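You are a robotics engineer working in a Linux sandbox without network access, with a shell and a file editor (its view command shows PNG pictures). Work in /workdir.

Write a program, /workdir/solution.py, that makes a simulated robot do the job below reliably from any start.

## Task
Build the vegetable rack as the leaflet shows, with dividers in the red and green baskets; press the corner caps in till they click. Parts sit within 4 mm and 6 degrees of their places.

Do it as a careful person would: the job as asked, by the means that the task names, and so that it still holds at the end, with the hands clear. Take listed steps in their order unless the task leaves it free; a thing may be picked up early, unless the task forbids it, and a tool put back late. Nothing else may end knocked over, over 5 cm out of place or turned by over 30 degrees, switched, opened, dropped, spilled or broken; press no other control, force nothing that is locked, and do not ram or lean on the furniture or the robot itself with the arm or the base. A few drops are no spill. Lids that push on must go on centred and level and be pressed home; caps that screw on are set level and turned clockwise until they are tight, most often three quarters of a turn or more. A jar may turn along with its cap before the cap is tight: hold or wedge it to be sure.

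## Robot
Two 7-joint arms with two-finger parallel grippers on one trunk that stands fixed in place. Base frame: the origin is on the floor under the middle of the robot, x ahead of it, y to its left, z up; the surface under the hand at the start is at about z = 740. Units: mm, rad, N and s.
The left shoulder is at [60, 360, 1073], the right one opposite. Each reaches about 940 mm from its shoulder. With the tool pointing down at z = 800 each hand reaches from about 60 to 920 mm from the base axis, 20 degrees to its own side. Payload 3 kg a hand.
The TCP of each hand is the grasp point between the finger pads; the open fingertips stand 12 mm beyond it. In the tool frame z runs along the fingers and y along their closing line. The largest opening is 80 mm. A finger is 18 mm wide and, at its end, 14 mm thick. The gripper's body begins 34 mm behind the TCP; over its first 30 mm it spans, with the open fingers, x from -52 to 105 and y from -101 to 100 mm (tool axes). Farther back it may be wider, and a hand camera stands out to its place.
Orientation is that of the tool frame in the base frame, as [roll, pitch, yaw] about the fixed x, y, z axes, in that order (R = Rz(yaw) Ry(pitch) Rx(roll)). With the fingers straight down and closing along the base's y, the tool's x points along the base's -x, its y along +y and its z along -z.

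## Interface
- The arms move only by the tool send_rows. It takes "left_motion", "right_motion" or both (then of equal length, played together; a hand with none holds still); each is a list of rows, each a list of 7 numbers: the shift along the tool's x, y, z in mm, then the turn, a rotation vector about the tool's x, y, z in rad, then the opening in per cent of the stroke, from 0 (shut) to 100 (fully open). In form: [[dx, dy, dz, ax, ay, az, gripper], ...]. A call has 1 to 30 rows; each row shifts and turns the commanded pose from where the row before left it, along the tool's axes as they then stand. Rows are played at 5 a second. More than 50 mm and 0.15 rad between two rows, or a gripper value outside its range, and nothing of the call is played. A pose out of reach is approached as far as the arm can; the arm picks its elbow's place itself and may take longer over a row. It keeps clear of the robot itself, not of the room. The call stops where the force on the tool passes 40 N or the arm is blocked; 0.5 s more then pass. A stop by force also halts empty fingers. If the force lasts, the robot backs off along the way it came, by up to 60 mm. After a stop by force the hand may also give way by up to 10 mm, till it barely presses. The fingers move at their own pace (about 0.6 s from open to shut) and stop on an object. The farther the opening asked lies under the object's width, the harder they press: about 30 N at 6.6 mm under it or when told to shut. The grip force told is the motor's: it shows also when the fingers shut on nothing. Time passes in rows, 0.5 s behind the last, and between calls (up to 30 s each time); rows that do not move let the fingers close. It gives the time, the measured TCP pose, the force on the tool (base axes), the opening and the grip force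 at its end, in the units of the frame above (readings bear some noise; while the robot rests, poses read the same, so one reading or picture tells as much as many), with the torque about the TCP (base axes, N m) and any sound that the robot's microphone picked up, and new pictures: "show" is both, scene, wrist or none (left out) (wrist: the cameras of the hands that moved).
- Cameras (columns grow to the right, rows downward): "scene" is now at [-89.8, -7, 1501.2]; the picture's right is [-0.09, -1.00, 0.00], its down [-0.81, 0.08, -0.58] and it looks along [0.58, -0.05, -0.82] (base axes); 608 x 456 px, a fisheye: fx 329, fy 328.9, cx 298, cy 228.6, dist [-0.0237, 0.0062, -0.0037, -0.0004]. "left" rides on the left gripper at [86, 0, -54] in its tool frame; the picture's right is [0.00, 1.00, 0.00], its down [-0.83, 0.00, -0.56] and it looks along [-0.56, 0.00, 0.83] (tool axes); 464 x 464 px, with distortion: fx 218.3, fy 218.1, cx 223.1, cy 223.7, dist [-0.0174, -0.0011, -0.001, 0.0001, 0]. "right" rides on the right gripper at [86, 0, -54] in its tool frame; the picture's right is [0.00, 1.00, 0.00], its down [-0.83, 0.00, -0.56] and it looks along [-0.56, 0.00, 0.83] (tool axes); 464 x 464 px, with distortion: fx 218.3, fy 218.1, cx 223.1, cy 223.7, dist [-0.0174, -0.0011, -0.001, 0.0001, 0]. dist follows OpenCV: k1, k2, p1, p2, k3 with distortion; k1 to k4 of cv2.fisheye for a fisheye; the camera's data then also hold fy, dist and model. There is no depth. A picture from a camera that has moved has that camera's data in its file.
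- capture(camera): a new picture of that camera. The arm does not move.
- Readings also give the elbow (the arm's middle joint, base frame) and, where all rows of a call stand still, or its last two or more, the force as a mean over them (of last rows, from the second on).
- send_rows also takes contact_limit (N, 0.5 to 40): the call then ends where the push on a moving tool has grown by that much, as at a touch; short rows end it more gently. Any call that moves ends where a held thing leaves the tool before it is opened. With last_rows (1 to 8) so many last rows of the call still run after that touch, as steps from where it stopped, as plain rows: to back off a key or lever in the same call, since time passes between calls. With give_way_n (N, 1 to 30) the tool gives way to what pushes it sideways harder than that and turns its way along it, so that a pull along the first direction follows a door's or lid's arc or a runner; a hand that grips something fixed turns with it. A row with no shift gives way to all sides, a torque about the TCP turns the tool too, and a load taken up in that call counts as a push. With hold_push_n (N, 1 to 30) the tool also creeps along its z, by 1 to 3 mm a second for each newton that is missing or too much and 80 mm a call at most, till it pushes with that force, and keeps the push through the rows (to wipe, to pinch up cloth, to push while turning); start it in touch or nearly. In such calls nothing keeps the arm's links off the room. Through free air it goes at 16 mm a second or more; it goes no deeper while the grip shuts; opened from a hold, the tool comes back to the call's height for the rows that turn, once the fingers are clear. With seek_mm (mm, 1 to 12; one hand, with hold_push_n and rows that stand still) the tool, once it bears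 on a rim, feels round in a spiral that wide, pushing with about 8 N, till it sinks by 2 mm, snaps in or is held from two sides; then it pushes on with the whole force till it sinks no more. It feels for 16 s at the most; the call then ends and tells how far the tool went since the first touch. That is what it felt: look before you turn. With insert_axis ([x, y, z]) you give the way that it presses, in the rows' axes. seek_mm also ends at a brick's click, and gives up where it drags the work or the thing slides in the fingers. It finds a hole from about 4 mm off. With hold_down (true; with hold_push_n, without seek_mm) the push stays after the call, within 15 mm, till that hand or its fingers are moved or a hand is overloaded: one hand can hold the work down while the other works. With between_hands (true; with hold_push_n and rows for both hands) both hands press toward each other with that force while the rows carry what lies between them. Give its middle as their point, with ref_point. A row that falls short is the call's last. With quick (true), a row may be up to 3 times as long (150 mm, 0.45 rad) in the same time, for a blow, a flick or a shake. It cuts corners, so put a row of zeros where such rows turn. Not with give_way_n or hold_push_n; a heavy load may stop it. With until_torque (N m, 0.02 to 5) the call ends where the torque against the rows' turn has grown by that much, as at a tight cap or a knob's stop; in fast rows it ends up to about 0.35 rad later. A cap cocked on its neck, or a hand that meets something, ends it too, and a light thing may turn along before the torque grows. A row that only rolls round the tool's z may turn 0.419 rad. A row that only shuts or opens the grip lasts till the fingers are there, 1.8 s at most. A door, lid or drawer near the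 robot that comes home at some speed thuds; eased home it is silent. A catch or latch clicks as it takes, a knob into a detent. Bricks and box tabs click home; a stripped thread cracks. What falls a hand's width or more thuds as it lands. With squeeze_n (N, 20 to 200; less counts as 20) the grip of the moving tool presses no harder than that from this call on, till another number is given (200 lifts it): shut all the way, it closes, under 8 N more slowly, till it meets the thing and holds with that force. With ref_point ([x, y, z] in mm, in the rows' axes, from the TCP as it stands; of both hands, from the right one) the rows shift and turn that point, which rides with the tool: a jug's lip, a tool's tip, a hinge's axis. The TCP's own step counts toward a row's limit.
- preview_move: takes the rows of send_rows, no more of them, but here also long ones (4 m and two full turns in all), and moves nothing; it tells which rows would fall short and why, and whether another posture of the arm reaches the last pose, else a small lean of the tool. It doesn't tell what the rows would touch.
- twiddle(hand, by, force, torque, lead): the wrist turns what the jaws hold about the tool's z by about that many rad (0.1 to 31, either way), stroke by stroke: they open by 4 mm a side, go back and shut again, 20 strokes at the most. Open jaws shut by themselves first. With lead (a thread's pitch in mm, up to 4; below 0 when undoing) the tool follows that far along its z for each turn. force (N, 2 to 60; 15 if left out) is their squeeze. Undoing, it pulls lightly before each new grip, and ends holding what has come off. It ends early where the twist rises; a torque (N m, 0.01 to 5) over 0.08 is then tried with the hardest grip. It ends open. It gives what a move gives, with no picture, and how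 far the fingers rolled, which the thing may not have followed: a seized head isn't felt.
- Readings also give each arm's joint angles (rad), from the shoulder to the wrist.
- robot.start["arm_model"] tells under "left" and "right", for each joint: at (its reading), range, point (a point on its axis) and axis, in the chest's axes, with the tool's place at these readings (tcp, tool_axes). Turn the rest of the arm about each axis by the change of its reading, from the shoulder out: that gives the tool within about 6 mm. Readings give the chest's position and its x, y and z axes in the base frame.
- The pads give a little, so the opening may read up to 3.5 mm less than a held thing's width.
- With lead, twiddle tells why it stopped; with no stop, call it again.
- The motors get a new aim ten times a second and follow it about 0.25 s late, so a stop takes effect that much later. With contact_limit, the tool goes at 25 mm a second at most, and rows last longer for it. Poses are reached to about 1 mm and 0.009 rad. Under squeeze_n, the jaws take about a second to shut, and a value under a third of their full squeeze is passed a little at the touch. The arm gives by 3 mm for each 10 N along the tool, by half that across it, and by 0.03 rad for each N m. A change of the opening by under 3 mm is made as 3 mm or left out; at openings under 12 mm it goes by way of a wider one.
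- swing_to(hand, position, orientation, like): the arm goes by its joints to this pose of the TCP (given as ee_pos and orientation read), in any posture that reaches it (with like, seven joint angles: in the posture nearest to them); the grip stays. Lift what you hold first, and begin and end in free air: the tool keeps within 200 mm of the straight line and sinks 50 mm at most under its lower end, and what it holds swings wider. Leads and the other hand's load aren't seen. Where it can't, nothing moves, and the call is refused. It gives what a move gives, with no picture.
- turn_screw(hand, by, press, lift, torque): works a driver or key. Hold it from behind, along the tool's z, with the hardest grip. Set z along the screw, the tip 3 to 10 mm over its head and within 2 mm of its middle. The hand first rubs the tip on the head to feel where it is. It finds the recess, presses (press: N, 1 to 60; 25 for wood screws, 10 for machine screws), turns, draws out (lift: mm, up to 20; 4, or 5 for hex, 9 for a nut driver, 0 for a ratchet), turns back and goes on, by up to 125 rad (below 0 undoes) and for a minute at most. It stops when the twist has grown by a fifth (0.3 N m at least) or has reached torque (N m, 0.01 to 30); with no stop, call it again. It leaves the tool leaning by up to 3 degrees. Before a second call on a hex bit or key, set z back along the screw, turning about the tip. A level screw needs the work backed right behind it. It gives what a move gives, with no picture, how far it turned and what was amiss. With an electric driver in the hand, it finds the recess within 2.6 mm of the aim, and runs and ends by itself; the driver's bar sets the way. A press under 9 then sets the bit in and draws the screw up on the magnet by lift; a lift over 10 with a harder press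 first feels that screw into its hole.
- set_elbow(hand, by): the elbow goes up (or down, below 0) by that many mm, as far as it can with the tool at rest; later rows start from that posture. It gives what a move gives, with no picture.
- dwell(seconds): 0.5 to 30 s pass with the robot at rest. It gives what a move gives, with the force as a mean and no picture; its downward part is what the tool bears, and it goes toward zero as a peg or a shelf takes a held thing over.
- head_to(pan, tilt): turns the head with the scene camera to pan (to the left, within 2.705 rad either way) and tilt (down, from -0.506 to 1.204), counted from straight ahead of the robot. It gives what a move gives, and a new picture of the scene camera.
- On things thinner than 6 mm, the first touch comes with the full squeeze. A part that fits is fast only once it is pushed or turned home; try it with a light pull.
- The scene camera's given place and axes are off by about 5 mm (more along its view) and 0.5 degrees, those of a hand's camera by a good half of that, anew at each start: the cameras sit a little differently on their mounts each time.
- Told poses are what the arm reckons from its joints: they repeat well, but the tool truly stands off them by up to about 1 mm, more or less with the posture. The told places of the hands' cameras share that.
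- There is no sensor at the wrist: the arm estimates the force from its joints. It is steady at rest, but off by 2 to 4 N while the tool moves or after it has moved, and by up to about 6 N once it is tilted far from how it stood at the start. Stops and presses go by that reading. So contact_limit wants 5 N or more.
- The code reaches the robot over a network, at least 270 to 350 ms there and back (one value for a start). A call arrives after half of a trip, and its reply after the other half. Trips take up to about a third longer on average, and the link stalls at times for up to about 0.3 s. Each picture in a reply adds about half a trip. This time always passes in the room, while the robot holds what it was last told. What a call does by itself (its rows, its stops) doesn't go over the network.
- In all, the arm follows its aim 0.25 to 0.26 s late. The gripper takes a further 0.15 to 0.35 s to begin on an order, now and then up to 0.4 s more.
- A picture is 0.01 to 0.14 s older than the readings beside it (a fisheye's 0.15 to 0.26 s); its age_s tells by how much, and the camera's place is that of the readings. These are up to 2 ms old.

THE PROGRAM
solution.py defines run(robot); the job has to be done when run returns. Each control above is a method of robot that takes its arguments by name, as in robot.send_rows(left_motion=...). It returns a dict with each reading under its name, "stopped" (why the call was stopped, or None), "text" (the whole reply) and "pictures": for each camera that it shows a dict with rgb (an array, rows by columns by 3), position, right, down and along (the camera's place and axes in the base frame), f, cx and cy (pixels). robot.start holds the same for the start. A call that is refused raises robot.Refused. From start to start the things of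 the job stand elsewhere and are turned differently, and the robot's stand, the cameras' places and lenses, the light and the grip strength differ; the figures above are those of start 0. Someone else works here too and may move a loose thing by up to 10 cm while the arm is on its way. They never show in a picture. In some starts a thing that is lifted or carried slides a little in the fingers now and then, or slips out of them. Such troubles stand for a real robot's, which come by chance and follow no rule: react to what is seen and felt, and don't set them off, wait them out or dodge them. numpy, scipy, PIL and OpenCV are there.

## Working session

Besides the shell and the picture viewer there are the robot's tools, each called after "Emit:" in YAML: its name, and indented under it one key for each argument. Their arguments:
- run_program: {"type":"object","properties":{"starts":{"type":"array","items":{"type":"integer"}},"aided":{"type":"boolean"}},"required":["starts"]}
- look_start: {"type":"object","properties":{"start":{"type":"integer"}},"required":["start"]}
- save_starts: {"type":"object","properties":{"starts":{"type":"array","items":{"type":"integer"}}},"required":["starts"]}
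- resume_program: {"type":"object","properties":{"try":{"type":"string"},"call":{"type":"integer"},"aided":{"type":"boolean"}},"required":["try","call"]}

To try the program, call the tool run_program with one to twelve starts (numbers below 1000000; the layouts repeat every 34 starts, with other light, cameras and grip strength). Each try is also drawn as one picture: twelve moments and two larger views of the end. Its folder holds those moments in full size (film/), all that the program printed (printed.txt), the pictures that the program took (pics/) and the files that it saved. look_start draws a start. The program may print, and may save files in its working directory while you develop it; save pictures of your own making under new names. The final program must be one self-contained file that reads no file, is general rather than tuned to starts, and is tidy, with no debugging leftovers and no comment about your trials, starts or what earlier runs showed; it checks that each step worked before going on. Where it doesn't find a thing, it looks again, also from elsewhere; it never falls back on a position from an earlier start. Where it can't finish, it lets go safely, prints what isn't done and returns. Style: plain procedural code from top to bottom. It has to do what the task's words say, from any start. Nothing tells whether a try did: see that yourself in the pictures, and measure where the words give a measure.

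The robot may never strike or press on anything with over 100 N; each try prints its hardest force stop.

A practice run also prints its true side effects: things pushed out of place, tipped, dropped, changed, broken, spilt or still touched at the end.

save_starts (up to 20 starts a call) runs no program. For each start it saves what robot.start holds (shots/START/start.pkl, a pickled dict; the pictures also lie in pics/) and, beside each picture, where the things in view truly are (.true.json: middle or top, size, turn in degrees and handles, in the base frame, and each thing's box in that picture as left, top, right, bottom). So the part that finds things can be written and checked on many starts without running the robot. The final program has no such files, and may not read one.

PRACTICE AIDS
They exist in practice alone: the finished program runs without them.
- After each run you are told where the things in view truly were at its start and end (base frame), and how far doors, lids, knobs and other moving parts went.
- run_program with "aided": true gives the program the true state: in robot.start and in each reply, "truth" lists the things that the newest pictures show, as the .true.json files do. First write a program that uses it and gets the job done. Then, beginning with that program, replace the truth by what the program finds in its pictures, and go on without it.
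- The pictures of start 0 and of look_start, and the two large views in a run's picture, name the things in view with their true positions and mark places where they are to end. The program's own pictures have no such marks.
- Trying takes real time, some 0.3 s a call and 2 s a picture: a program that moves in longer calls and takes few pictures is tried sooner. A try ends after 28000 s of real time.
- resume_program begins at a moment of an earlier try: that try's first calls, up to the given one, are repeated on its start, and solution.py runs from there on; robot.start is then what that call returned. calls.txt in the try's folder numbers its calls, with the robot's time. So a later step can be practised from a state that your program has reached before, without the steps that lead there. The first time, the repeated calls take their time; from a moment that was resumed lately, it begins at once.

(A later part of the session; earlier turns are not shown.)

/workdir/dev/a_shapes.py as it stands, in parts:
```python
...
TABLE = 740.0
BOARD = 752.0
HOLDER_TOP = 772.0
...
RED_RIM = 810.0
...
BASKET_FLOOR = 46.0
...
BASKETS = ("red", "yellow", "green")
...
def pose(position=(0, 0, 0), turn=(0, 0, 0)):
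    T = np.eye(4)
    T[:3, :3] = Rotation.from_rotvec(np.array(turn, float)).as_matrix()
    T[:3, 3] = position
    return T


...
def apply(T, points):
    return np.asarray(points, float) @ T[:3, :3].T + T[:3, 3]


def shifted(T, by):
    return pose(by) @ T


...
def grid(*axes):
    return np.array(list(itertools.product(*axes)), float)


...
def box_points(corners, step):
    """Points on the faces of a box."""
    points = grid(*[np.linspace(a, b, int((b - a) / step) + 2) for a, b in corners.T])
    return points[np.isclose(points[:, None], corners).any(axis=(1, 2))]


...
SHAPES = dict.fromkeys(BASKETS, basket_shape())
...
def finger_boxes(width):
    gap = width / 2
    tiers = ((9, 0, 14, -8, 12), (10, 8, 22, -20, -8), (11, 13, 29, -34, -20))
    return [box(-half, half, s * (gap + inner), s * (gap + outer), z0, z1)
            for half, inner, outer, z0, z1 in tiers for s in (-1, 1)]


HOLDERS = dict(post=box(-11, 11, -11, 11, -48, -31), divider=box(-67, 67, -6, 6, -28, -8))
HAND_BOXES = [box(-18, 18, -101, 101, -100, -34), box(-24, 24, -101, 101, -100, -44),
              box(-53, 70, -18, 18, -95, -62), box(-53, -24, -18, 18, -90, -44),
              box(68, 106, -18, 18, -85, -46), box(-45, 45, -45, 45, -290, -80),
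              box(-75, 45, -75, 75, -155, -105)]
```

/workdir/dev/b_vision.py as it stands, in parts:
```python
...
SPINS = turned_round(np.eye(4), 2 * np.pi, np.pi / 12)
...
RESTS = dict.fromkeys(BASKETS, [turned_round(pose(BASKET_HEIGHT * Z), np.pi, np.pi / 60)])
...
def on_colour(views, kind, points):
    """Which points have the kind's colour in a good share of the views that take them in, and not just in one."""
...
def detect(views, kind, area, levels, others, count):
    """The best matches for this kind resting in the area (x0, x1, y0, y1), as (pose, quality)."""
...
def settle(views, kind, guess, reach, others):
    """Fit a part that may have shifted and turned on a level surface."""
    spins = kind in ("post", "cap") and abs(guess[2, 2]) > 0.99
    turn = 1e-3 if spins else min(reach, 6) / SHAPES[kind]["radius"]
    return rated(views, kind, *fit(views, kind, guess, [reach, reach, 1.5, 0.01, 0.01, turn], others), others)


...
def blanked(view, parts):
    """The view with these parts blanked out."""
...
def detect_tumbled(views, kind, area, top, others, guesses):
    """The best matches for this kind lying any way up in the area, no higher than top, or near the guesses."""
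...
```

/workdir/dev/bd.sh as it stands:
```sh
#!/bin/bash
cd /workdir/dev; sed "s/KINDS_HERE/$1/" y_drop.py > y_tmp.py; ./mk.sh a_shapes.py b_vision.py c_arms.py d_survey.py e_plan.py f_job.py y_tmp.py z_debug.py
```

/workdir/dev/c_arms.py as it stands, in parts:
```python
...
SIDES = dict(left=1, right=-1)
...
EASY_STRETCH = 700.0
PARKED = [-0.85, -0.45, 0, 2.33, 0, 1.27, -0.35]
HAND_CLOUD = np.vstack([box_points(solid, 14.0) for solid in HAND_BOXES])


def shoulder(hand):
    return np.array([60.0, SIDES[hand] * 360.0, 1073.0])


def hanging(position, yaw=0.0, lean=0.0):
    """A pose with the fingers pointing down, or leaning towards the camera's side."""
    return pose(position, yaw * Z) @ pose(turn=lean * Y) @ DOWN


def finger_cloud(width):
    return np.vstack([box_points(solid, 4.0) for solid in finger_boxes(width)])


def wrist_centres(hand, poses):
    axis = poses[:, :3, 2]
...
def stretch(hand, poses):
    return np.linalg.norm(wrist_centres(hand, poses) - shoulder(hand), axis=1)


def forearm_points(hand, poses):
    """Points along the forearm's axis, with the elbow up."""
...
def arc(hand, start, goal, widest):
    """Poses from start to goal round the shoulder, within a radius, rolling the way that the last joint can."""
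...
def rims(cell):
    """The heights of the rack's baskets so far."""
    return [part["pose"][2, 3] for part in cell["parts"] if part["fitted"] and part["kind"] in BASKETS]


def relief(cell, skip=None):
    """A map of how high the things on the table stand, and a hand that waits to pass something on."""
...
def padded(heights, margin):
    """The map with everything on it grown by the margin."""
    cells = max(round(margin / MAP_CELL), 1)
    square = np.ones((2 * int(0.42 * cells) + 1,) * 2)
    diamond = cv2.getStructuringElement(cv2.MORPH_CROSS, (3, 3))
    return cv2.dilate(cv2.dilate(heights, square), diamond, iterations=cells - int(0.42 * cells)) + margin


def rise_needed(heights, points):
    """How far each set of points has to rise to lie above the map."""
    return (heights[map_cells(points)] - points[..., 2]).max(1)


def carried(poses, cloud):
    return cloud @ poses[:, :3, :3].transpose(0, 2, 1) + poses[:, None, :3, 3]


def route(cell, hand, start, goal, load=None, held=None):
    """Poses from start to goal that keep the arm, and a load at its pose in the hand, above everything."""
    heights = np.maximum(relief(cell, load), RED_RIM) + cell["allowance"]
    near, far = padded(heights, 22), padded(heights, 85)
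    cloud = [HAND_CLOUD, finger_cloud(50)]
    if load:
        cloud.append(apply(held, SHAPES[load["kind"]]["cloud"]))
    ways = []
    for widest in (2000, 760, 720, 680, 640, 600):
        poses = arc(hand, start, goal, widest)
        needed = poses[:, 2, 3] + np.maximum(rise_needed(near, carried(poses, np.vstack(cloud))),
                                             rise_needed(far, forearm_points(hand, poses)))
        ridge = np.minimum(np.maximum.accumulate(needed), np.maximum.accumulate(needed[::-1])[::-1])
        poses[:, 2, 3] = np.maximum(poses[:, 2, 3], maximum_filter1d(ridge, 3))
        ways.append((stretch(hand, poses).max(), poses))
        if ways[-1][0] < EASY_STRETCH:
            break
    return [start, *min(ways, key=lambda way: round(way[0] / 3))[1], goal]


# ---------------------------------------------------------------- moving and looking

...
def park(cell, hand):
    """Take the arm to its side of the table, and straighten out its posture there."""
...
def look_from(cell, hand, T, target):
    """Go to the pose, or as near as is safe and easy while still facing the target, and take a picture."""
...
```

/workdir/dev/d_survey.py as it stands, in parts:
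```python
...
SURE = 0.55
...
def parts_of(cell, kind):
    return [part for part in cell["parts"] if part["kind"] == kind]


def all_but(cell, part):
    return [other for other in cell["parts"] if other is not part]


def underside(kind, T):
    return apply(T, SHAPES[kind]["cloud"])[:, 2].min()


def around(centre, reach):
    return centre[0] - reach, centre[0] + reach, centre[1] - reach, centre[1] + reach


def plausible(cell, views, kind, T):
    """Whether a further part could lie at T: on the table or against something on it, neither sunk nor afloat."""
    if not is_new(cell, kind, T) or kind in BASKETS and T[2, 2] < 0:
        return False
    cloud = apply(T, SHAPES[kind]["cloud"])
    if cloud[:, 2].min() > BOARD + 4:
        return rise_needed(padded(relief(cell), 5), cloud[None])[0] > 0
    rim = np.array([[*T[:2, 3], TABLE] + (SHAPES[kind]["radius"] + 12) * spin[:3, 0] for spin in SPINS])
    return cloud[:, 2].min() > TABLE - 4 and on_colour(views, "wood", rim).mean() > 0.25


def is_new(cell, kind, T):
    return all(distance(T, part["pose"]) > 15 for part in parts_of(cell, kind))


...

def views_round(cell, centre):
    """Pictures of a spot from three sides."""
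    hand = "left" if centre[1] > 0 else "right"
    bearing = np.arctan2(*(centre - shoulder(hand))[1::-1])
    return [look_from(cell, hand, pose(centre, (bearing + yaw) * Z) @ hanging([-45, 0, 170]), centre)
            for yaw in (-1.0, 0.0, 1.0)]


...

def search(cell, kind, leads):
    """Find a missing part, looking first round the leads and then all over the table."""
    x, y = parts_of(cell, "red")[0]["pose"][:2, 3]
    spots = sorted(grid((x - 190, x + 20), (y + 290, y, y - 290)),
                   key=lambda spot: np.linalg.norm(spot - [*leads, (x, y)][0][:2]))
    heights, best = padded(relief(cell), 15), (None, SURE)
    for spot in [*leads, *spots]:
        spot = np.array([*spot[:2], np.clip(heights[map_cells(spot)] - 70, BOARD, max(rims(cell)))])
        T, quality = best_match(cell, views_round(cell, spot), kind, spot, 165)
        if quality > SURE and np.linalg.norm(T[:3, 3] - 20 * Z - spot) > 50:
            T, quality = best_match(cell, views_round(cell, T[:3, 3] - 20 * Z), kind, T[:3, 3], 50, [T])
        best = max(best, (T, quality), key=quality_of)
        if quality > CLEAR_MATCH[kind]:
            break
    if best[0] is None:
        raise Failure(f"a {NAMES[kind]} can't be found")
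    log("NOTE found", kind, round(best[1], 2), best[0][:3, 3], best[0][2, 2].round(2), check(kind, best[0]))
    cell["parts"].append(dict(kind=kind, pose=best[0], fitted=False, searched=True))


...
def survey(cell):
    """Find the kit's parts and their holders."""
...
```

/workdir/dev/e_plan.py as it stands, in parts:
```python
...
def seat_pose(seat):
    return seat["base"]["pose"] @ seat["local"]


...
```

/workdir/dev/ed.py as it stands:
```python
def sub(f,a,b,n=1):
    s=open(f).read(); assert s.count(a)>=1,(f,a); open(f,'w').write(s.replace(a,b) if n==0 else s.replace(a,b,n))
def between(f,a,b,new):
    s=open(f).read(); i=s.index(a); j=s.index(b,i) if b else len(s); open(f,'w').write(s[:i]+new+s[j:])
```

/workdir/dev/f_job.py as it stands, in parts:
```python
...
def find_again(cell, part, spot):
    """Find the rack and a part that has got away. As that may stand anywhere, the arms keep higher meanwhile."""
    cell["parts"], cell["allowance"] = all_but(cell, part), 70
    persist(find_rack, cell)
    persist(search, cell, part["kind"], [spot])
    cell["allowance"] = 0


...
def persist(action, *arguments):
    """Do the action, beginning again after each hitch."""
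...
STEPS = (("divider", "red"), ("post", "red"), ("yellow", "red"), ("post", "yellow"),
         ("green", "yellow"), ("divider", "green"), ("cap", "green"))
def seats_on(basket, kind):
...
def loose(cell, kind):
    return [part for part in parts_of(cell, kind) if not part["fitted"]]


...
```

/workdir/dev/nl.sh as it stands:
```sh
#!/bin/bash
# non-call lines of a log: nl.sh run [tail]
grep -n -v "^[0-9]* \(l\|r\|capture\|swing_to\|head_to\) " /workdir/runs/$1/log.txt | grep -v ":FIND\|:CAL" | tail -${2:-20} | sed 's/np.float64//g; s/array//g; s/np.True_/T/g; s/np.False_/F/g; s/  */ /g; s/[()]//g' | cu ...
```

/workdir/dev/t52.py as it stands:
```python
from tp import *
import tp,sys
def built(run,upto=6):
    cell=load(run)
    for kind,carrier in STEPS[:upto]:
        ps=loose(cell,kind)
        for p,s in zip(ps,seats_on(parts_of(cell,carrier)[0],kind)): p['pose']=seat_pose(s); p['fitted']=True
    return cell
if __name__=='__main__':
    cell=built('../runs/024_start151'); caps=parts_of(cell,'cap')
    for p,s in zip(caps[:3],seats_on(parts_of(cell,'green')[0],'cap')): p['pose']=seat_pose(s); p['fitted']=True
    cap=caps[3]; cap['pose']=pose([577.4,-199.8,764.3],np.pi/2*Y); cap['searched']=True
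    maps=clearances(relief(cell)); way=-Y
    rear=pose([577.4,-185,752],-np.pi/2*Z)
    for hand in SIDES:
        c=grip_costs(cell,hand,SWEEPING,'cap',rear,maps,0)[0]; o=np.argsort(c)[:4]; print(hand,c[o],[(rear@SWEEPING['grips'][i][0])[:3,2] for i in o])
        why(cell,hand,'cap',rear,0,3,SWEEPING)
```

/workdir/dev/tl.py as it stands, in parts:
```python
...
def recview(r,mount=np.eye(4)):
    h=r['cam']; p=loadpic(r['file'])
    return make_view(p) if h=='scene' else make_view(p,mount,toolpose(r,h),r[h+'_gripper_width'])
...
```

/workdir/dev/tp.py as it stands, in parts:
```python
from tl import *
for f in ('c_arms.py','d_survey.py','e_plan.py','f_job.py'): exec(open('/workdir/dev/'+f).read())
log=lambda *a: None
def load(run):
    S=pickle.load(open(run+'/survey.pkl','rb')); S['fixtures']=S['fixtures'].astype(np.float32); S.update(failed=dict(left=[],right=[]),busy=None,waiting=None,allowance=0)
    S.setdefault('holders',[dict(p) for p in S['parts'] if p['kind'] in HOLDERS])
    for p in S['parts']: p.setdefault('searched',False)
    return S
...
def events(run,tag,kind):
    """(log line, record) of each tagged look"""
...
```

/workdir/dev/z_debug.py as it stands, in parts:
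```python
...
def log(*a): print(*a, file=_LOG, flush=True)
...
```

```bash
cd /workdir/runs; python3 - <<'E'
import glob,re
n=0
for f in sorted(glob.glob('01[0-9]_*/log.txt')+glob.glob('02*/log.txt')):
    L=open(f).read().split('\n'); kind=None; n+=1
    for i,l in enumerate(L):
        if l.startswith('PLAN'): kind=l.split()[1]
        if l.startswith('HITCH') and ('held thing' in l or 'slipped out' in l):
            call=[x for x in L[:i] if re.match(r'\d+ [lr] ',x)][-1]; pos=re.search(r'\[([^\]]*)\]',call).group(1)
            fo=next((x for x in L[i:] if x.startswith('NOTE found')),'none')
            end=open(f.replace('log.txt','printed.txt')).read()
            print(f[:13],kind,re.findall(r'row (\d+)',l),'at',pos,'->',re.sub(' +',' ',fo[11:]).split('|')[0],'OK' if 'is built' in end else 'FAIL')
print(n)
E
```

```text
012_start48/l divider ['4'] at 444.9, 42.2, 878.3 ->  FAIL
012_start52/l divider ['9'] at 520.1, 6.4, 871.0 ->  FAIL
012_start54/l divider ['5'] at 400.0, -54.3, 983.3 ->  FAIL
014_start48/l post ['5'] at 435.8, -129.9, 979.4 ->  OK
014_start48/l cap ['3'] at 441.3, -337.1, 863.4 ->  OK
016_start77/l divider [] at 521.6, -67.4, 872.0 ->  FAIL
016_start81/l divider [] at 620.5, 108.3, 873.3 ->  FAIL
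016_start81/l cap [] at 680.1, 174.2, 1084.1 ->  FAIL
016_start81/l cap [] at 679.9, -33.6, 1083.6 ->  FAIL
016_start87/l cap [] at 511.7, 71.7, 1085.9 ->  OK
016_start87/l cap [] at 513.2, -132.2, 1083.6 ->  OK
016_start89/l divider [] at 620.6, -114.5, 1092.9 ->  OK
017_start111/ yellow ['8'] at 606.5, 179.9, 942.5 -> yellow 0.78 [551.79 228.19 801.66] 1.0  FAIL
018_start108/ post ['4'] at 420.8, 130.9, 921.6 -> post 0.84 [415.15 134.85 799.9 ] 1.0  OK
018_start124/ post ['4'] at 401.1, 125.5, 922.6 -> post 0.72 [385.23 135.45 800.09] 1.0  OK
018_start124/ post ['1'] at 579.7, 22.7, 916.1 -> post 0.76 [579.72 22.62 840.14] 1.0  OK
019_start168/ post ['4'] at 457.2, -63.1, 922.8 -> post 0.87 [ 401.33 -116.62 763.33] -0.0  FAIL
019_start168/ post ['4'] at 360.4, -73.6, 921.4 ->  FAIL
020_start128/ post ['15'] at 463.6, 22.7, 921.1 -> post 0.83 [462.42 22.9 839.9 ] 1.0  FAIL
022_start141/ cap ['8'] at 391.5, -190.3, 885.0 -> cap 0.81 [ 347.4 -228.43 763.4 ] 1.0  OK
024_start148/ post ['4'] at 542.5, -241.8, 921.6 -> post 0.82 [ 530.14 -239.94 799.99] -0.98  OK
024_start151/ cap ['23'] at 682.7, -131.3, 1108.0 -> cap 0.81 [ 643.29 -196.42 762.87] 0.47  FAIL
024_start202/ post ['4'] at 443.8, -139.1, 922.6 -> post 0.8 [ 433.77 -144.94 800.03] 1.0  OK
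025_start158/ yellow ['7'] at 559.8, 278.9, 882.3 -> yellow 0.72 [528.99 280.08 802.2 ] 1.0  FAIL
90
```

```bash
cd /workdir/dev; cat > t55.py <<'E'
from t52 import *
import glob
for run in sys.argv[1:]:
    S=load(run)
    for l,r in events(run,'PRE','cap'):
        v=recview(r,S['mounts'][r['cam']]); v['top']=1030
        tr=[t for t in r['truth'] or [] if 'cap' in t['name'] and np.linalg.norm(np.array(t['centre'])-v['tool'][:3,3])<90]
        if not tr: continue
        t=tr[0]; c=np.array(t['centre']); level=BOARD if c[2]>758 else TABLE
        if c[2]>770: continue
        q=[max(settle([v],'cap',shifted(x,[*c[:2],level]),3,())[1] for x in rests[::1]) for rests in RESTS['cap']]
        print(run[-8:],t['tilt'],np.round(q,2),flush=True)
E
nproc; (python3 t55.py ../runs/025_start158 ../runs/025_start156 > o1.txt & python3 t55.py ../runs/025_start162 ../runs/025_start160 > o2.txt; wait); cat o1.txt o2.txt
```

```text
2
start158 0 [0.8  0.64 0.77 0.71]
start158 0 [0.83 0.59 0.65 0.25]
start158 180 [0.5  0.6  0.62 0.66]
start156 0 [0.78 0.61 0.68 0.28]
start156 0 [0.85 0.71 0.7  0.69]
start156 0 [0.79 0.69 0.74 0.7 ]
start162 0 [0.75 0.59 0.78 0.52]
start162 0 [0.8  0.57 0.75 0.66]
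start162 0 [0.78 0.61 0.5  0.63]
start162 0 [0.79 0.76 0.61 0.35]
start162 0 [0.7  0.67 0.47 0.57]
start162 0 [0.8  0.77 0.58 0.27]
start160 0 [0.61 0.39 0.51 0.39]
start160 0 [0.82 0.57 0.7  0.2 ]
```

```bash
cd /workdir/dev; python3 - <<'E'
from ed import *
between('c_arms.py','def route(cell','# ---------------------------------------------------------------- moving and looking','''def obstacles(cell, load=None):
    """The maps that the hand and the forearm keep above on their way."""
    heights = np.maximum(relief(cell, load), RED_RIM) + cell["allowance"]
    return padded(heights, 22), padded(heights, 85)


def rise_to_clear(maps, hand, poses, cloud=TOOL_CLOUD):
    return np.maximum(rise_needed(maps[0], carried(poses, cloud)), rise_needed(maps[1], forearm_points(hand, poses)))


def route(cell, hand, start, goal, load=None, held=None):
    """Poses from start to goal that keep the arm, and a load at its pose in the hand, above everything."""
    maps, ways = obstacles(cell, load), []
    cloud = np.vstack([TOOL_CLOUD, apply(held, SHAPES[load["kind"]]["cloud"])]) if load else TOOL_CLOUD
    for widest in (2000, 760, 720, 680, 640, 600):
        poses = arc(hand, start, goal, widest)
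        needed = poses[:, 2, 3] + rise_to_clear(maps, hand, poses, cloud)
        ridge = np.minimum(np.maximum.accumulate(needed), np.maximum.accumulate(needed[::-1])[::-1])
        poses[:, 2, 3] = np.maximum(poses[:, 2, 3], maximum_filter1d(ridge, 3))
        ways.append((stretch(hand, poses).max(), poses))
        if ways[-1][0] < EASY_STRETCH:
            break
    return [start, *min(ways, key=lambda way: round(way[0] / 3))[1], goal]


''')
sub('c_arms.py','''HAND_CLOUD = np.vstack([box_points(solid, 14.0) for solid in HAND_BOXES])
''','''HAND_CLOUD = np.vstack([box_points(solid, 14.0) for solid in HAND_BOXES])
TOOL_CLOUD = np.vstack([HAND_CLOUD, finger_cloud(50)])
''')
sub('c_arms.py','''def finger_cloud(width):
    return np.vstack([box_points(solid, 4.0) for solid in finger_boxes(width)])


''','')
sub('a_shapes.py','''HOLDERS = dict(''','''def finger_cloud(width):
    return np.vstack([box_points(solid, 4.0) for solid in finger_boxes(width)])


HOLDERS = dict(''')
between('d_survey.py','def views_round(','def search(','''def views_round(cell, centre, height=170):
    """Pictures of a spot from three sides, each from where the hand can come lowest."""
    hand = "left" if centre[1] > 0 else "right"
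    bearing, maps, views = np.arctan2(*(centre - shoulder(hand))[1::-1]), obstacles(cell), []
    for side in (-1.0, 0.0, 1.0):
        poses = np.array([pose(centre, (bearing + side + yaw) * Z) @ hanging([-back, 0, height])
                          for back, yaw in grid((45, 100), (0, -0.3, 0.3))])
        rises = np.maximum(rise_to_clear(maps, hand, poses), 0) // 25
        views.append(look_from(cell, hand, poses[rises.argmin()], centre))
    return views


def best_match(cell, views, kind, spot, reach, guesses=()):
    """The best match for a further part of this kind within reach of the spot."""
    top, others = max(rims(cell)), cell["parts"]
    levels = {BOARD} if kind in BASKETS else {TABLE, BOARD, min(rims(cell)) - BASKET_FLOOR, top - BASKET_FLOOR,
                                              dict(divider=HOLDER_TOP, post=top - 18, cap=top - 12)[kind]}
    rest = [blanked(view, parts_of(cell, kind)) for view in views]
    matches = detect(rest, kind, around(spot, reach), list(levels), others, 2)
    matches += [(T, quality - 0.05 * (not is_propped(cell, kind, T)))
                for T, quality in detect_tumbled(rest, kind, around(spot, reach), top + 130, others, guesses)]
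    log("NOTE search", kind, spot, [(round(q, 2), M[:3, 3], M[2, 2].round(2), plausible(cell, views, kind, M)) for M, q in sorted(matches, key=quality_of)[::-1][:3]])
    return max([(None, 0)] + [match for match in matches if plausible(cell, views, kind, match[0])], key=quality_of)


''')
between('d_survey.py','def plausible(','def is_new(','''def is_propped(cell, kind, T):
    """Whether a part at T would touch something that stands on the table."""
    return rise_needed(padded(relief(cell), 5), carried(T[None], SHAPES[kind]["cloud"]))[0] > 0


def plausible(cell, views, kind, T):
    """Whether a further part could lie at T: on the table or against something on it, neither sunk nor afloat."""
    if not is_new(cell, kind, T) or kind in BASKETS and T[2, 2] < 0:
        return False
    if underside(kind, T) > BOARD + 4:
        return is_propped(cell, kind, T)
    rim = np.array([[*T[:2, 3], TABLE] + (SHAPES[kind]["radius"] + 12) * spin[:3, 0] for spin in SPINS])
    return underside(kind, T) > TABLE - 4 and on_colour(views, "wood", rim).mean() > 0.25


''')
sub('d_survey.py','''        if quality > SURE and np.linalg.norm(T[:3, 3] - 20 * Z - spot) > 50:
            T, quality = best_match(cell, views_round(cell, T[:3, 3] - 20 * Z), kind, T[:3, 3], 50, [T])
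''','''        if quality > SURE and (kind == "cap" or np.linalg.norm(T[:3, 3] - 20 * Z - spot) > 50):
            views = views_round(cell, T[:3, 3] - 20 * Z, 110 if kind == "cap" else 170)
            T, quality = best_match(cell, views, kind, T[:3, 3], 50, [T])
''')
sub('f_job.py','''all_but(cell, part), 70''','''all_but(cell, part), 10 if part["kind"] == "cap" else 70''')
E
grep -n "PLAN cap\|own drop\|HOME cap" ../runs/025_start158/log.txt | head -6 | cut -c1-130; sed -n 366,371p ../runs/025_start158/log.txt | cut -c1-100; sed -n 449,453p ../runs/025_start162/log.txt | cut -c1-100;  grep -n "PLAN cap\|own drop\|HOME cap" ../runs/025_start162/log.txt | cut -c1-100; grep -n "^2[0-9][0-9]" ../runs/025_start158/calls.txt | sed -n 65,72p | cut -c1-100
```

```text
336:PLAN cap left 3.6 [352.91 175.09 764.01] [ 463.14   21.82 1030.  ] [-0.75  0.   -0.   -1.39 -0.   -0.  ] [-0.  0. 14.]
356:HOME cap 0.75 [ 0.78 -0.04 -1.08] [0. 0. 0.] | err [-0.03 -0.17 -1.58] tilt 0/0
357:PLAN cap right 4.7 [ 256.51 -111.89  751.88] [ 463.34 -184.58 1030.  ] [ 0.9   0.12  0.09 -1.69 -0.15 -0.02] [ 0.3   0.   15.2
365:NOTE own drop cap 1 12 [ 338.1 -123.3 1019.6]
367:HITCH own drop
428:PLAN cap right 29.1 [ 332.99 -126.14  756.71] [ 464.81 -184.49 1030.  ] [-0.8   0.    0.18 -1.69 -0.    0.  ] [-0.  0. 14.]
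272 r 1  t 692.6 [337.9, -123.1, 1019.4] [3.12, -0.044, -2.319] F [1.9, -0.3, 1.0] w 0.0 q [ 0.14 -0
HITCH own drop
273 r 1  t 694.1 [337.9, -123.1, 1019.4] [3.12, -0.044, -2.319] F [1.9, -0.4, 0.9] w 37.1 q [ 0.14 -
274 r 2  t 695.4 [338.6, -122.6, 1069.9] [3.12, -0.044, -2.319] F [0.8, -0.2, -1.1] w 37.1 q [ 0.15 
275 r 12  t 698.7 [479.3, -61.5, 1169.3] [-3.131, -0.002, 2.684] F [-0.1, -1.6, 1.1] w 80.0 q [-0.26
276 capture right taken
334 l 1  t 853.0 [497.0, 85.7, 1009.6] [3.141, 0.297, 1.667] F [-1.2, 0.5, -0.5] w 0.0 q [ 0.19 -0.0
HITCH own drop
335 l 1  t 854.5 [497.0, 85.7, 1009.6] [3.141, 0.297, 1.667] F [-1.2, 0.5, -0.6] w 36.9 q [ 0.19 -0.
336 l 2  t 855.8 [496.8, 85.5, 1059.7] [3.14, 0.297, 1.667] F [-0.7, -0.5, -1.8] w 36.9 q [ 0.18 -0.
337 l 22  t 861.1 [328.8, 669.5, 1152.9] [3.138, 0.005, -2.637] F [0.5, 0.0, 0.0] w 36.9 q [-0.66 -0
344:PLAN cap right 3.5 [ 366.9  -449.72  763.84] [ 578.62 -179.43 1030.  ] [-0.28 -0.04  0.14 -0.19 
362:HOME cap 0.92 [ 0.16 -0.19 -0.72] [0. 0. 0.] | err [ 298.77 -207.63  265.79] tilt 0/0
363:PLAN cap right 3.8 [281.73  29.24 764.18] [ 463.55   27.47 1030.  ] [-0.52 -0.   -0.   -0.28 -0.
381:HOME cap 0.93 [ 0.71  0.07 -1.22] [-0.  0. -0.] | err [ 1.    2.42 -1.72] tilt 0/0
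382:PLAN cap right 5.0 [250.45 185.61 752.6 ] [ 578.34   26.62 1030.  ] [-0.34  0.   -0.   -1.45  0.
389:NOTE own drop cap 2 17 [ 502.    87.5 1075.3]
391:HITCH own drop
411:PLAN cap left inf [476.49 103.76 768.38] [ 579.25   26.07 1030.  ] [ 0.26 -1.28  0.83 -1.   -1.2
412:PLAN cap left inf [476.49 103.76 768.38] [ 316.45 -228.29  767.5 ] [ 0.26 -1.28  0.83  1.16  1.3
413:PLAN cap right 30.8 [476.49 103.76 768.38] [ 500.    -77.13 1180.  ] [-1.17 -0.73  0.19 -1.02  1
441:PLAN cap left 4.7 [478.88 100.55 763.75] [ 578.96   26.02 1030.  ] [-1.02 -0.26 -0.16 -0.47 -0.1
448:NOTE own drop cap 3 7 [ 497.1   85.9 1009.6]
450:HITCH own drop
470:PLAN cap left inf [476.01 101.06 768.26] [ 579.24   25.97 1030.  ] [ 0.01 -0.    0.98 -1.   -1.2
471:PLAN cap left inf [476.01 101.06 768.26] [ 316.45 -228.29  767.5 ] [ 0.01 -0.    0.98  1.16  1.3
472:PLAN cap right 31.1 [476.01 101.06 768.26] [ 500.    -77.23 1180.  ] [-2.   -0.65 -0.12 -1.02  1
501:PLAN cap left 4.7 [480.49 102.81 763.93] [ 579.24   26.11 1030.  ] [-1.02 -0.26 -0.16 -0.47 -0.1
519:HOME cap 0.88 [ 0.75 -0.66  1.06] [0. 0. 0.] | err [ 1.49 -1.75  0.56] tilt 0/0
520:PLAN cap left 4.8 [ 274.85 -300.7   764.07] [ 465.65 -183.75 1030.  ] [-1.1   0.    0.   -0.11  
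538:HOME cap 0.88 [-0.61 -0.25  0.19] [ 0. -0.  0.] | err [   1.49 -207.08   -0.31] tilt 0/0
264:264 674.3 s send_rows
265:265 674.7 s preview_move
266:266 675.1 s preview_move
267:267 681.9 s send_rows
268:268 682.3 s capture
269:269 685.0 s send_rows
270:270 686.9 s send_rows
271:271 690.6 s send_rows
```

```bash
cd /workdir/dev; cat > y_res.py <<'E'


# ======== development only: resume at the caps ========
_CASES = {"025_start158": ((338, -123), [((353, 175), (463, 22))], (256, -112)),
          "025_start162": ((497, 85), [((367, -450), (579, -179)), ((282, 29), (463, 27))], (250, 185))}
_tool_over, _lift = tool_over, lift
_SHORT = [False]
def tool_over(plan, height): return _tool_over(plan, 4 if height == -9 and _SHORT[0] else height)
def lift(cell, hand, by, step=45.0, **o):
    if _SHORT[0] and o.get("contact_limit") == 18: _SHORT[0] = False; return False
    return _lift(cell, hand, by, step, **o)
def run(robot):
    import pickle
    name = min(_CASES, key=lambda k: min(np.hypot(*np.subtract(robot.start[h + "_ee_pos"][:2], _CASES[k][0])) for h in SIDES))
    spot, done, lost = _CASES[name]
    S = pickle.load(open(f"/workdir/runs/{name}/survey.pkl", "rb"))
    _pickle.dump(S, open("survey.pkl", "wb"))
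    cell = dict(S, robot=robot, reading=robot.start, clicks=0, busy=None, waiting=None, allowance=0, fixtures=S["fixtures"].astype(np.float32),
                opening=dict.fromkeys(SIDES, 80), failed={hand: [] for hand in SIDES})
    for kind, carrier in STEPS[:6]:
        for p, s in zip(loose(cell, kind), seats_on(parts_of(cell, carrier)[0], kind)): p["pose"] = seat_pose(s); p["fitted"] = True
    seats = seats_on(parts_of(cell, "green")[0], "cap")
    near = lambda xy: min(loose(cell, "cap"), key=lambda p: np.hypot(*(p["pose"][:2, 3] - xy)))
    for a, b in done:
        p, s = near(a), min(seats, key=lambda s: np.hypot(*(seat_pose(s)[:2, 3] - b)))
        p["pose"], p["fitted"], s["filled"] = seat_pose(s), True, True
    find_again(cell, near(lost), np.array([*spot, 760.0]))
    while seats := [s for s in seats if not s["filled"]]:
        _SHORT[0] = len(seats) == 1
        persist(fit_one, cell, "cap", seats, False)
    print("done", cell["clicks"])
    for hand in SIDES: park(cell, hand)
E
./mk.sh a_shapes.py b_vision.py c_arms.py d_survey.py e_plan.py f_job.py y_res.py z_debug.py
```

```text
built
```

Emit:
resume_program:
  try: "025_start158"
  call: 274
  aided: true

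```text
start 158: the program ran to its end; ended at 962 s after 114 calls; force stops 0; side effects: none; picture: runs/026_start158/film.png
truly, at the start (base frame, mm): yellow rack basket middle [508.0, 291.0, 777.0], turned -6.0 degrees; green rack basket middle [544.0, -428.0, 777.0], turned 67.0 degrees; rack post middle [385.0, 70.0, 800.0], turned -90.0 degrees; rack post middle [385.0, 135.0, 800.0], turned -90.0 degrees; rack post middle [315.0, 70.0, 800.0], turned -90.0 degrees; rack post middle [315.0, 135.0, 800.0], turned -90.0 degrees; rack post middle [385.0, -230.0, 800.0], turned -90.0 degrees; rack post middle [385.0, -295.0, 800.0], turned -90.0 degrees; rack post middle [315.0, -230.0, 800.0], turned -90.0 degrees; rack post middle [315.0, -295.0, 800.0], turned -90.0 degrees; basket divider middle [350.0, -5.0, 780.0], turned -90.0 degrees; basket divider middle [350.0, -55.0, 780.0], turned -90.0 degrees; basket divider middle [350.0, -105.0, 780.0], turned -90.0 degrees; basket divider middle [350.0, -155.0, 780.0], turned -90.0 degrees; corner cap middle [353.0, 175.0, 765.0], turned -4.0 degrees; corner cap middle [255.0, -112.0, 753.0], turned 158.0 degrees
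truly, at the end (base frame, mm): yellow rack basket middle [521.0, -81.0, 895.0], turned -90.0 degrees; green rack basket middle [521.0, -81.0, 1005.0], turned 90.0 degrees; rack post middle [462.0, 22.0, 840.0], turned -102.0 degrees; rack post middle [524.0, -17.0, 885.0], turned 29.0 degrees; rack post middle [463.0, -184.0, 840.0], turned -93.0 degrees; rack post middle [463.0, -184.0, 950.0], turned -61.0 degrees; rack post middle [579.0, -184.0, 950.0], turned -32.0 degrees; basket divider middle [521.0, -45.0, 1012.0], turned -90.0 degrees; basket divider middle [520.0, -44.0, 792.0], turned -90.0 degrees; basket divider middle [521.0, -117.0, 792.0], turned -90.0 degrees; basket divider middle [522.0, -117.0, 1012.0], turned -90.0 degrees; corner cap middle [353.0, 175.0, 765.0], turned -4.0 degrees; corner cap middle [579.0, -183.0, 1032.0], turned 82.0 degrees; corner cap middle [463.0, -184.0, 1032.0], turned -134.0 degrees; corner cap middle [578.0, 23.0, 1032.0], turned -70.0 degrees; chai holder middle [380.0, 740.0, 749.0], turned -90.0 degrees
done 3
```

Emit:
resume_program:
  try: "025_start162"
  call: 336
  aided: true

```text
start 162: the program ran to its end; ended at 982 s after 54 calls; force stops 0; side effects: none; picture: runs/027_start162/film.png
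truly, at the start (base frame, mm): yellow rack basket middle [514.0, 208.0, 777.0], turned -100.0 degrees; green rack basket middle [556.0, -357.0, 777.0], turned 146.0 degrees; rack post middle [385.0, 70.0, 800.0], turned -90.0 degrees; rack post middle [385.0, 135.0, 800.0], turned -90.0 degrees; rack post middle [315.0, 70.0, 800.0], turned -90.0 degrees; rack post middle [315.0, 135.0, 800.0], turned -90.0 degrees; rack post middle [385.0, -230.0, 800.0], turned -90.0 degrees; rack post middle [385.0, -295.0, 800.0], turned -90.0 degrees; rack post middle [315.0, -230.0, 800.0], turned -90.0 degrees; rack post middle [315.0, -295.0, 800.0], turned -90.0 degrees; basket divider middle [350.0, -5.0, 780.0], turned -90.0 degrees; basket divider middle [350.0, -55.0, 780.0], turned -90.0 degrees; basket divider middle [350.0, -105.0, 780.0], turned -90.0 degrees; basket divider middle [350.0, -155.0, 780.0], turned -90.0 degrees; corner cap middle [250.0, 185.0, 753.0], turned 58.0 degrees; corner cap middle [281.0, 29.0, 765.0], turned -88.0 degrees
truly, at the end (base frame, mm): yellow rack basket middle [521.0, -78.0, 895.0], turned -90.0 degrees; green rack basket middle [521.0, -78.0, 1005.0], turned -90.0 degrees; rack post middle [462.0, 24.0, 840.0], turned -105.0 degrees; rack post middle [463.0, 24.0, 950.0], turned -74.0 degrees; rack post middle [463.0, -181.0, 840.0], turned -91.0 degrees; rack post middle [464.0, -182.0, 950.0], turned -74.0 degrees; rack post middle [580.0, -181.0, 950.0], turned -59.0 degrees; basket divider middle [521.0, -114.0, 1012.0], turned -90.0 degrees; basket divider middle [521.0, -42.0, 792.0], turned -90.0 degrees; basket divider middle [521.0, -114.0, 792.0], turned -90.0 degrees; basket divider middle [520.0, -42.0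, 1012.0], turned -90.0 degrees; corner cap middle [579.0, 25.0, 1032.0], turned 102.0 degrees; corner cap middle [463.0, 25.0, 1032.0], turned -118.0 degrees; corner cap middle [579.0, -181.0, 1032.0], turned -91.0 degrees; corner cap middle [463.0, -181.0, 1032.0], turned -39.0 degrees; chai holder middle [380.0, 740.0, 749.0], turned -90.0 degrees
done 2
```

```bash
cd /workdir/dev; ./nl.sh 026_start158 60 200 | grep -v "RACK\|HELD"; echo; ./nl.sh 027_start162 60 200 | grep -v "RACK\|HELD"; grep -B8 "NOTE pressed" ../runs/027_start162/log.txt | cut -c1-100,150-330
```

```text
8:NOTE rack 0.78 [ 0.74 -1.18 0.01] | err [0.98 0.29 0.01] tilt 0/0
15:NOTE search cap [ 338. -123. 752.] [0.71, [ 326.31, -123.69, 764.39], -0.0, T, 0.57, [ 326.22, -132.11, 757.56], 0.97, T, 0.56, [ 326.2 , -132.54, 757.8 ], 0.97, T]
22:NOTE search cap [ 326.31 -123.69 764.39] [0.71, [ 326.01, -123.61, 764.27], -0.0, T, 0.55, [ 324.6 , -123.64, 768.21], 0.43, T, 0.54, [ 324.46, -123.43, 766.6 ], 0.28, T]
23:NOTE found cap 0.71 [ 326.01 -123.61 764.27] -0.0 | err [ 1.12 0.89 -0.73] tilt 90/90
24:PLAN cap right 32.8 [ 326.01 -123.61 764.27] [ 580.51 -183.35 1030. ] [-0.93 0.22 -0.16 1.1 1.16 0.59] [-6.74 0. 6.87]
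27:PRE cap 0.57 [-0.56 -0.43 -0.03] | err [ 0.56 0.47 -0.75] tilt 90/90
36:DOWN cap False True 7.2
43:NOTE feel 6.6
45:DOWN cap True True 6.1
52:NOTE feel 5.1
54:DOWN cap True True 6.1
61:NOTE feel 5.1
63:DOWN cap True True 4.5
65:PUSH 5.0 0
73:NOTE pressed 1
75:HOME cap 0.34 [-4.64 -0. -8.31] [-0. -0. 0.] | err [ 4.79 -2.95 -8.81] tilt 0/0
82:HOME cap 0.91 [ 0.11 -0.13 0.02] [ 0. -0. 0.] | err [ 1.52 0.5 -0.48] tilt 0/0
83:PLAN cap left 5.3 [ 260.57 -230.45 751.88] [ 464.51 -183.8 1030. ] [-1.11 0. 0. -0.11 -0. -0. ] [ 0. 0. 14.]
88:PRE cap 0.77 [-0.97 0.6 -0.11] | err [ -93.4 -404.85 -11.73] tilt 0/0
97:DOWN cap False True -0.4
99:PUSH -0.7 2
103:HOME cap 0.86 [-2.79 -2.74 -3.9 ] [ 0. -0. 0.] | err [-113.8 -3.21 -4.39] tilt 0/0
112:HOME cap 0.86 [-0.02 -1.45 0.69] [ 0. -0. 0.] | err [-114.35 -0.2 0.19] tilt 0/0
113:PLAN cap left 9.1 [ 275.07 -446.55 764.05] [ 578.04 22.86 1030. ] [ 0. 0. -0.3 -0.46 -0.13 -0.27] [-0.15 0.57 16.12]
115:PREVIEW 23
116:PREVIEW 23
117:PLAN cap right 9.3 [ 275.07 -446.55 764.05] [ 578.04 22.86 1030. ] [-0.12 -0.05 0.45 -1.46 -0.45 0.05] [ 0.84 -0.23 16.72]
120:PRE cap 0.76 [ 0.06 0.08 -0.04] | err [-303.87 -262.47 -266.5 ] tilt 0/0
134:DOWN cap False False 5.2
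141:DOWN cap True False 3.7
142:PUSH 3.7 2
150:NOTE pressed 1
152:HOME cap 0.85 [ 1.22 -0.22 2.54] [0. 0. 0.] | err [ -0.22 206.09 2.03] tilt 0/0
154:cpu 21.209381911 real 243.31257367134094

8:NOTE rack 0.75 [ 1.3 1.15 -0.24] | err [ 0.57 0.72 -0.24] tilt 0/0
16:NOTE search cap [497. 85. 752.] [0.78, [479.66, 100.32, 763.97], 1.0, T, 0.68, [479.79, 100.71, 774.17], -1.0, F, 0.67, [479.77, 100.28, 763.79], 1.0, T]
23:NOTE search cap [479.66 100.32 763.97] [0.74, [480.01, 100.37, 764.5 ], 1.0, T, 0.64, [479.46, 100.46, 765.11], 1.0, T, 0.64, [479.53, 100.49, 765.08], 1.0, T]
24:NOTE found cap 0.74 [480.01 100.37 764.5 ] 1.0 | err [1.01 0.37 1. ] tilt 0/0
25:PLAN cap left 4.7 [480.01 100.37 764.5 ] [ 579.22 25.88 1030. ] [-1.02 -0.26 -0.16 -0.47 -0.14 -0.27] [ 0. 0.59 16.12]
28:PRE cap 0.81 [-0.66 -1.9 0.2 ] | err [ 0.35 -1.53 1.2 ] tilt 0/0
37:DOWN cap False True 2.3
39:PUSH 2.0 1
43:HOME cap 0.83 [ 0.14 -0.45 1.3 ] [ 0. -0. -0.] | err [ 0.79 -0.78 0.8 ] tilt 0/0
44:PLAN cap left 4.8 [ 274.85 -300.7 764.07] [ 465.15 -183.41 1030. ] [-1.1 0. 0. -0.11 0. 0. ] [ 0. 0. 14.]
47:PRE cap 0.75 [-2.33 -4.64 -0.02] | err [-190.48 -329.34 -266.45] tilt 0/0
56:DOWN cap False False 2.9
57:PUSH 2.9 1
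65:NOTE pressed 1
67:HOME cap 0.8 [-0.96 0.33 -0.07] [-0. -0. 0.] | err [ 1.29 -207.84 -0.57] tilt 0/0
70:cpu 16.056190626 real 83.88603591918945
PUSH 2.9 1
45 l 1  t 964.0 [464.5, -182.5, 1046.5] [3.14, 0.033, 2.108] F [-0.5, 0.0, -0.1] w 37.6 q [ 0.35  0.
46 l 2  t 965.3 [464.2, -182.6, 1097.0] [3.14, 0.035, 2.108] F [0.2, 0.2, -1.1] w 37.6 q [ 0.36  0.4
47 l 1  t 966.8 [464.0, -182.6, 1097.0] [3.14, 0.035, 2.108] F [0.6, 0.0, -0.5] w 0.0 q [ 0.36  0.46
48 l 1  t 967.9 [464.6, -182.2, 1068.1] [3.14, 0.035, 2.107] F [-0.9, -0.1, 0.5] w 0.0 q [ 0.35  0.4
49 l 9 20 t 970.5 [464.8, -182.4, 1057.8] [3.14, 0.033, 2.106] F [-0.5, 0.2, 3.1] w 0.0 q [ 0.36  0.pped in row 9 (left hand): the force on the tool changed by as much as was asked; the commanded pose now lies on the row's line, as far along as the tool got
50 l 1  t 971.6 [464.5, -181.3, 1069.4] [3.14, 0.035, 2.107] F [-1.3, 0.8, -1.0] w 0.0 q [ 0.36  0.4
51 l 1  t 972.7 [465.4, -182.5, 1096.7] [3.14, 0.035, 2.108] F [-0.6, -0.4, -0.9] w 0.0 q [ 0.36  0.
NOTE pressed 1
```

View /workdir/runs/026_start158/film.png

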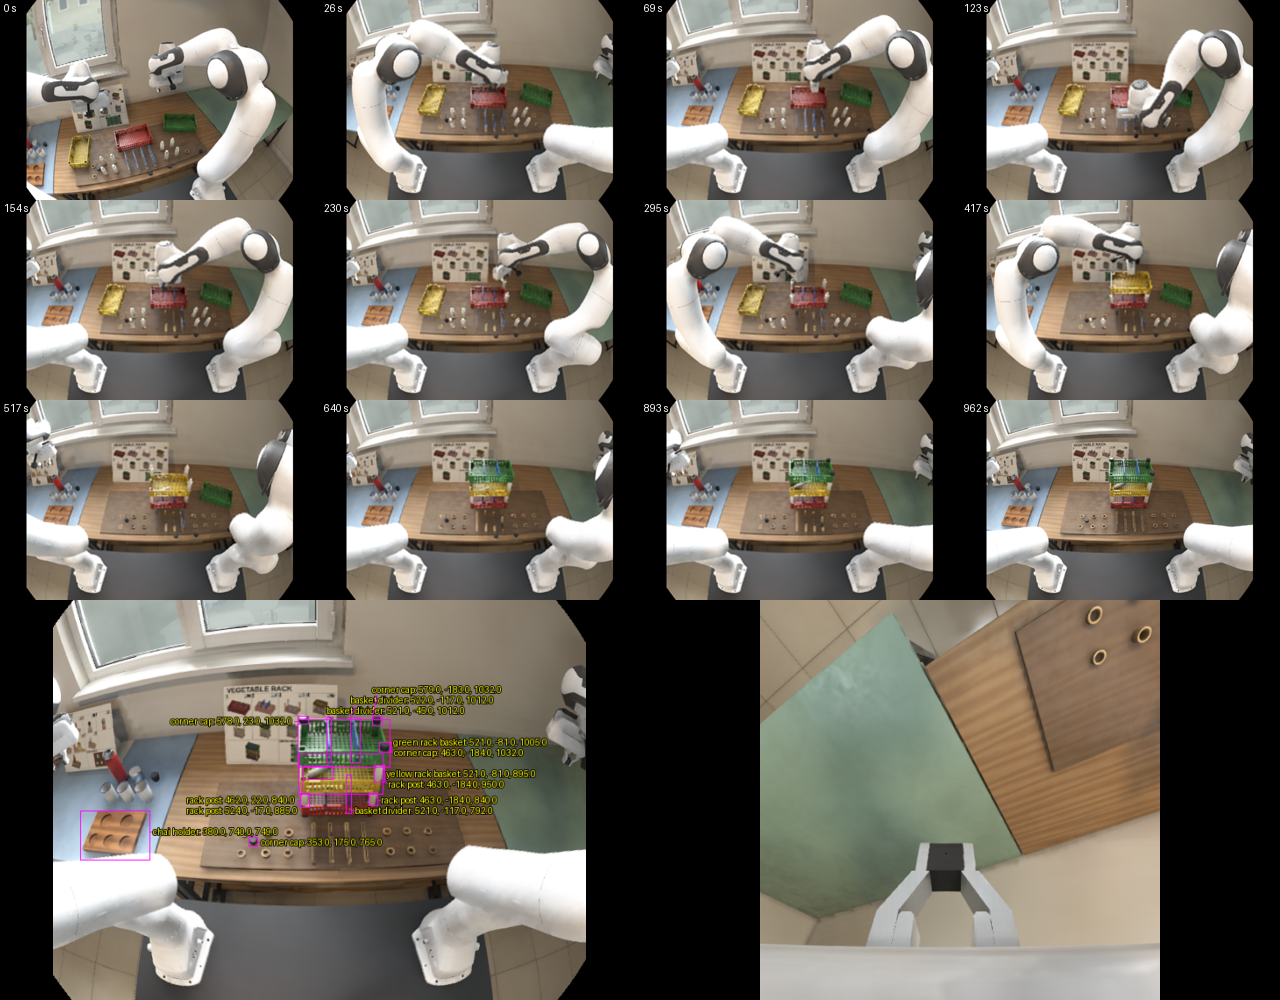

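```bash
cd /workdir/dev; ls; cat b.sh; wc -l a_shapes.py b_vision.py c_arms.py d_survey.py e_plan.py f_job.py z_debug.py
```

```text
a_shapes.py
b.sh
b_vision.py
bd.sh
c_arms.py
cam.py
d_survey.py
e1.py
e2.py
e3.py
e4.py
e5.py
e_plan.py
ed.py
f_job.py
lib0.py
lib1.py
mk.sh
mont.py
mounts.pkl
nl.sh
o1.txt
o2.txt
old1
slips.py
sm.py
t1.py
t10.py
t11.py
t12.py
t13.py
t14.py
t15.py
t16.py
t17.py
t18.py
t19.py
t2.py
t20.py
t21.py
t22.py
t23.py
t24.py
t25.py
t26.py
t27.py
t28.py
t29.py
t3.py
t30.py
t31.py
t32.py
t33.py
t34.py
t35.py
t36.py
t37.py
t38.py
t39.py
t4.py
t40.py
t41.py
t42.py
t43.py
t44.py
t45.py
t46.py
t47.py
t48.py
t49.py
t5.py
t50.py
t51.py
t52.py
t53.py
t54.py
t55.py
t6.py
t7.py
t8.py
t9.py
tl.py
tp.py
y_drop.py
y_res.py
y_seek.py
y_tmp.py
z_debug.py
#!/bin/bash
cd /workdir/dev; ./mk.sh a_shapes.py b_vision.py c_arms.py d_survey.py e_plan.py f_job.py z_debug.py
  209 a_shapes.py
  370 b_vision.py
  255 c_arms.py
  189 d_survey.py
  170 e_plan.py
  424 f_job.py
   36 z_debug.py
 1653 total
```

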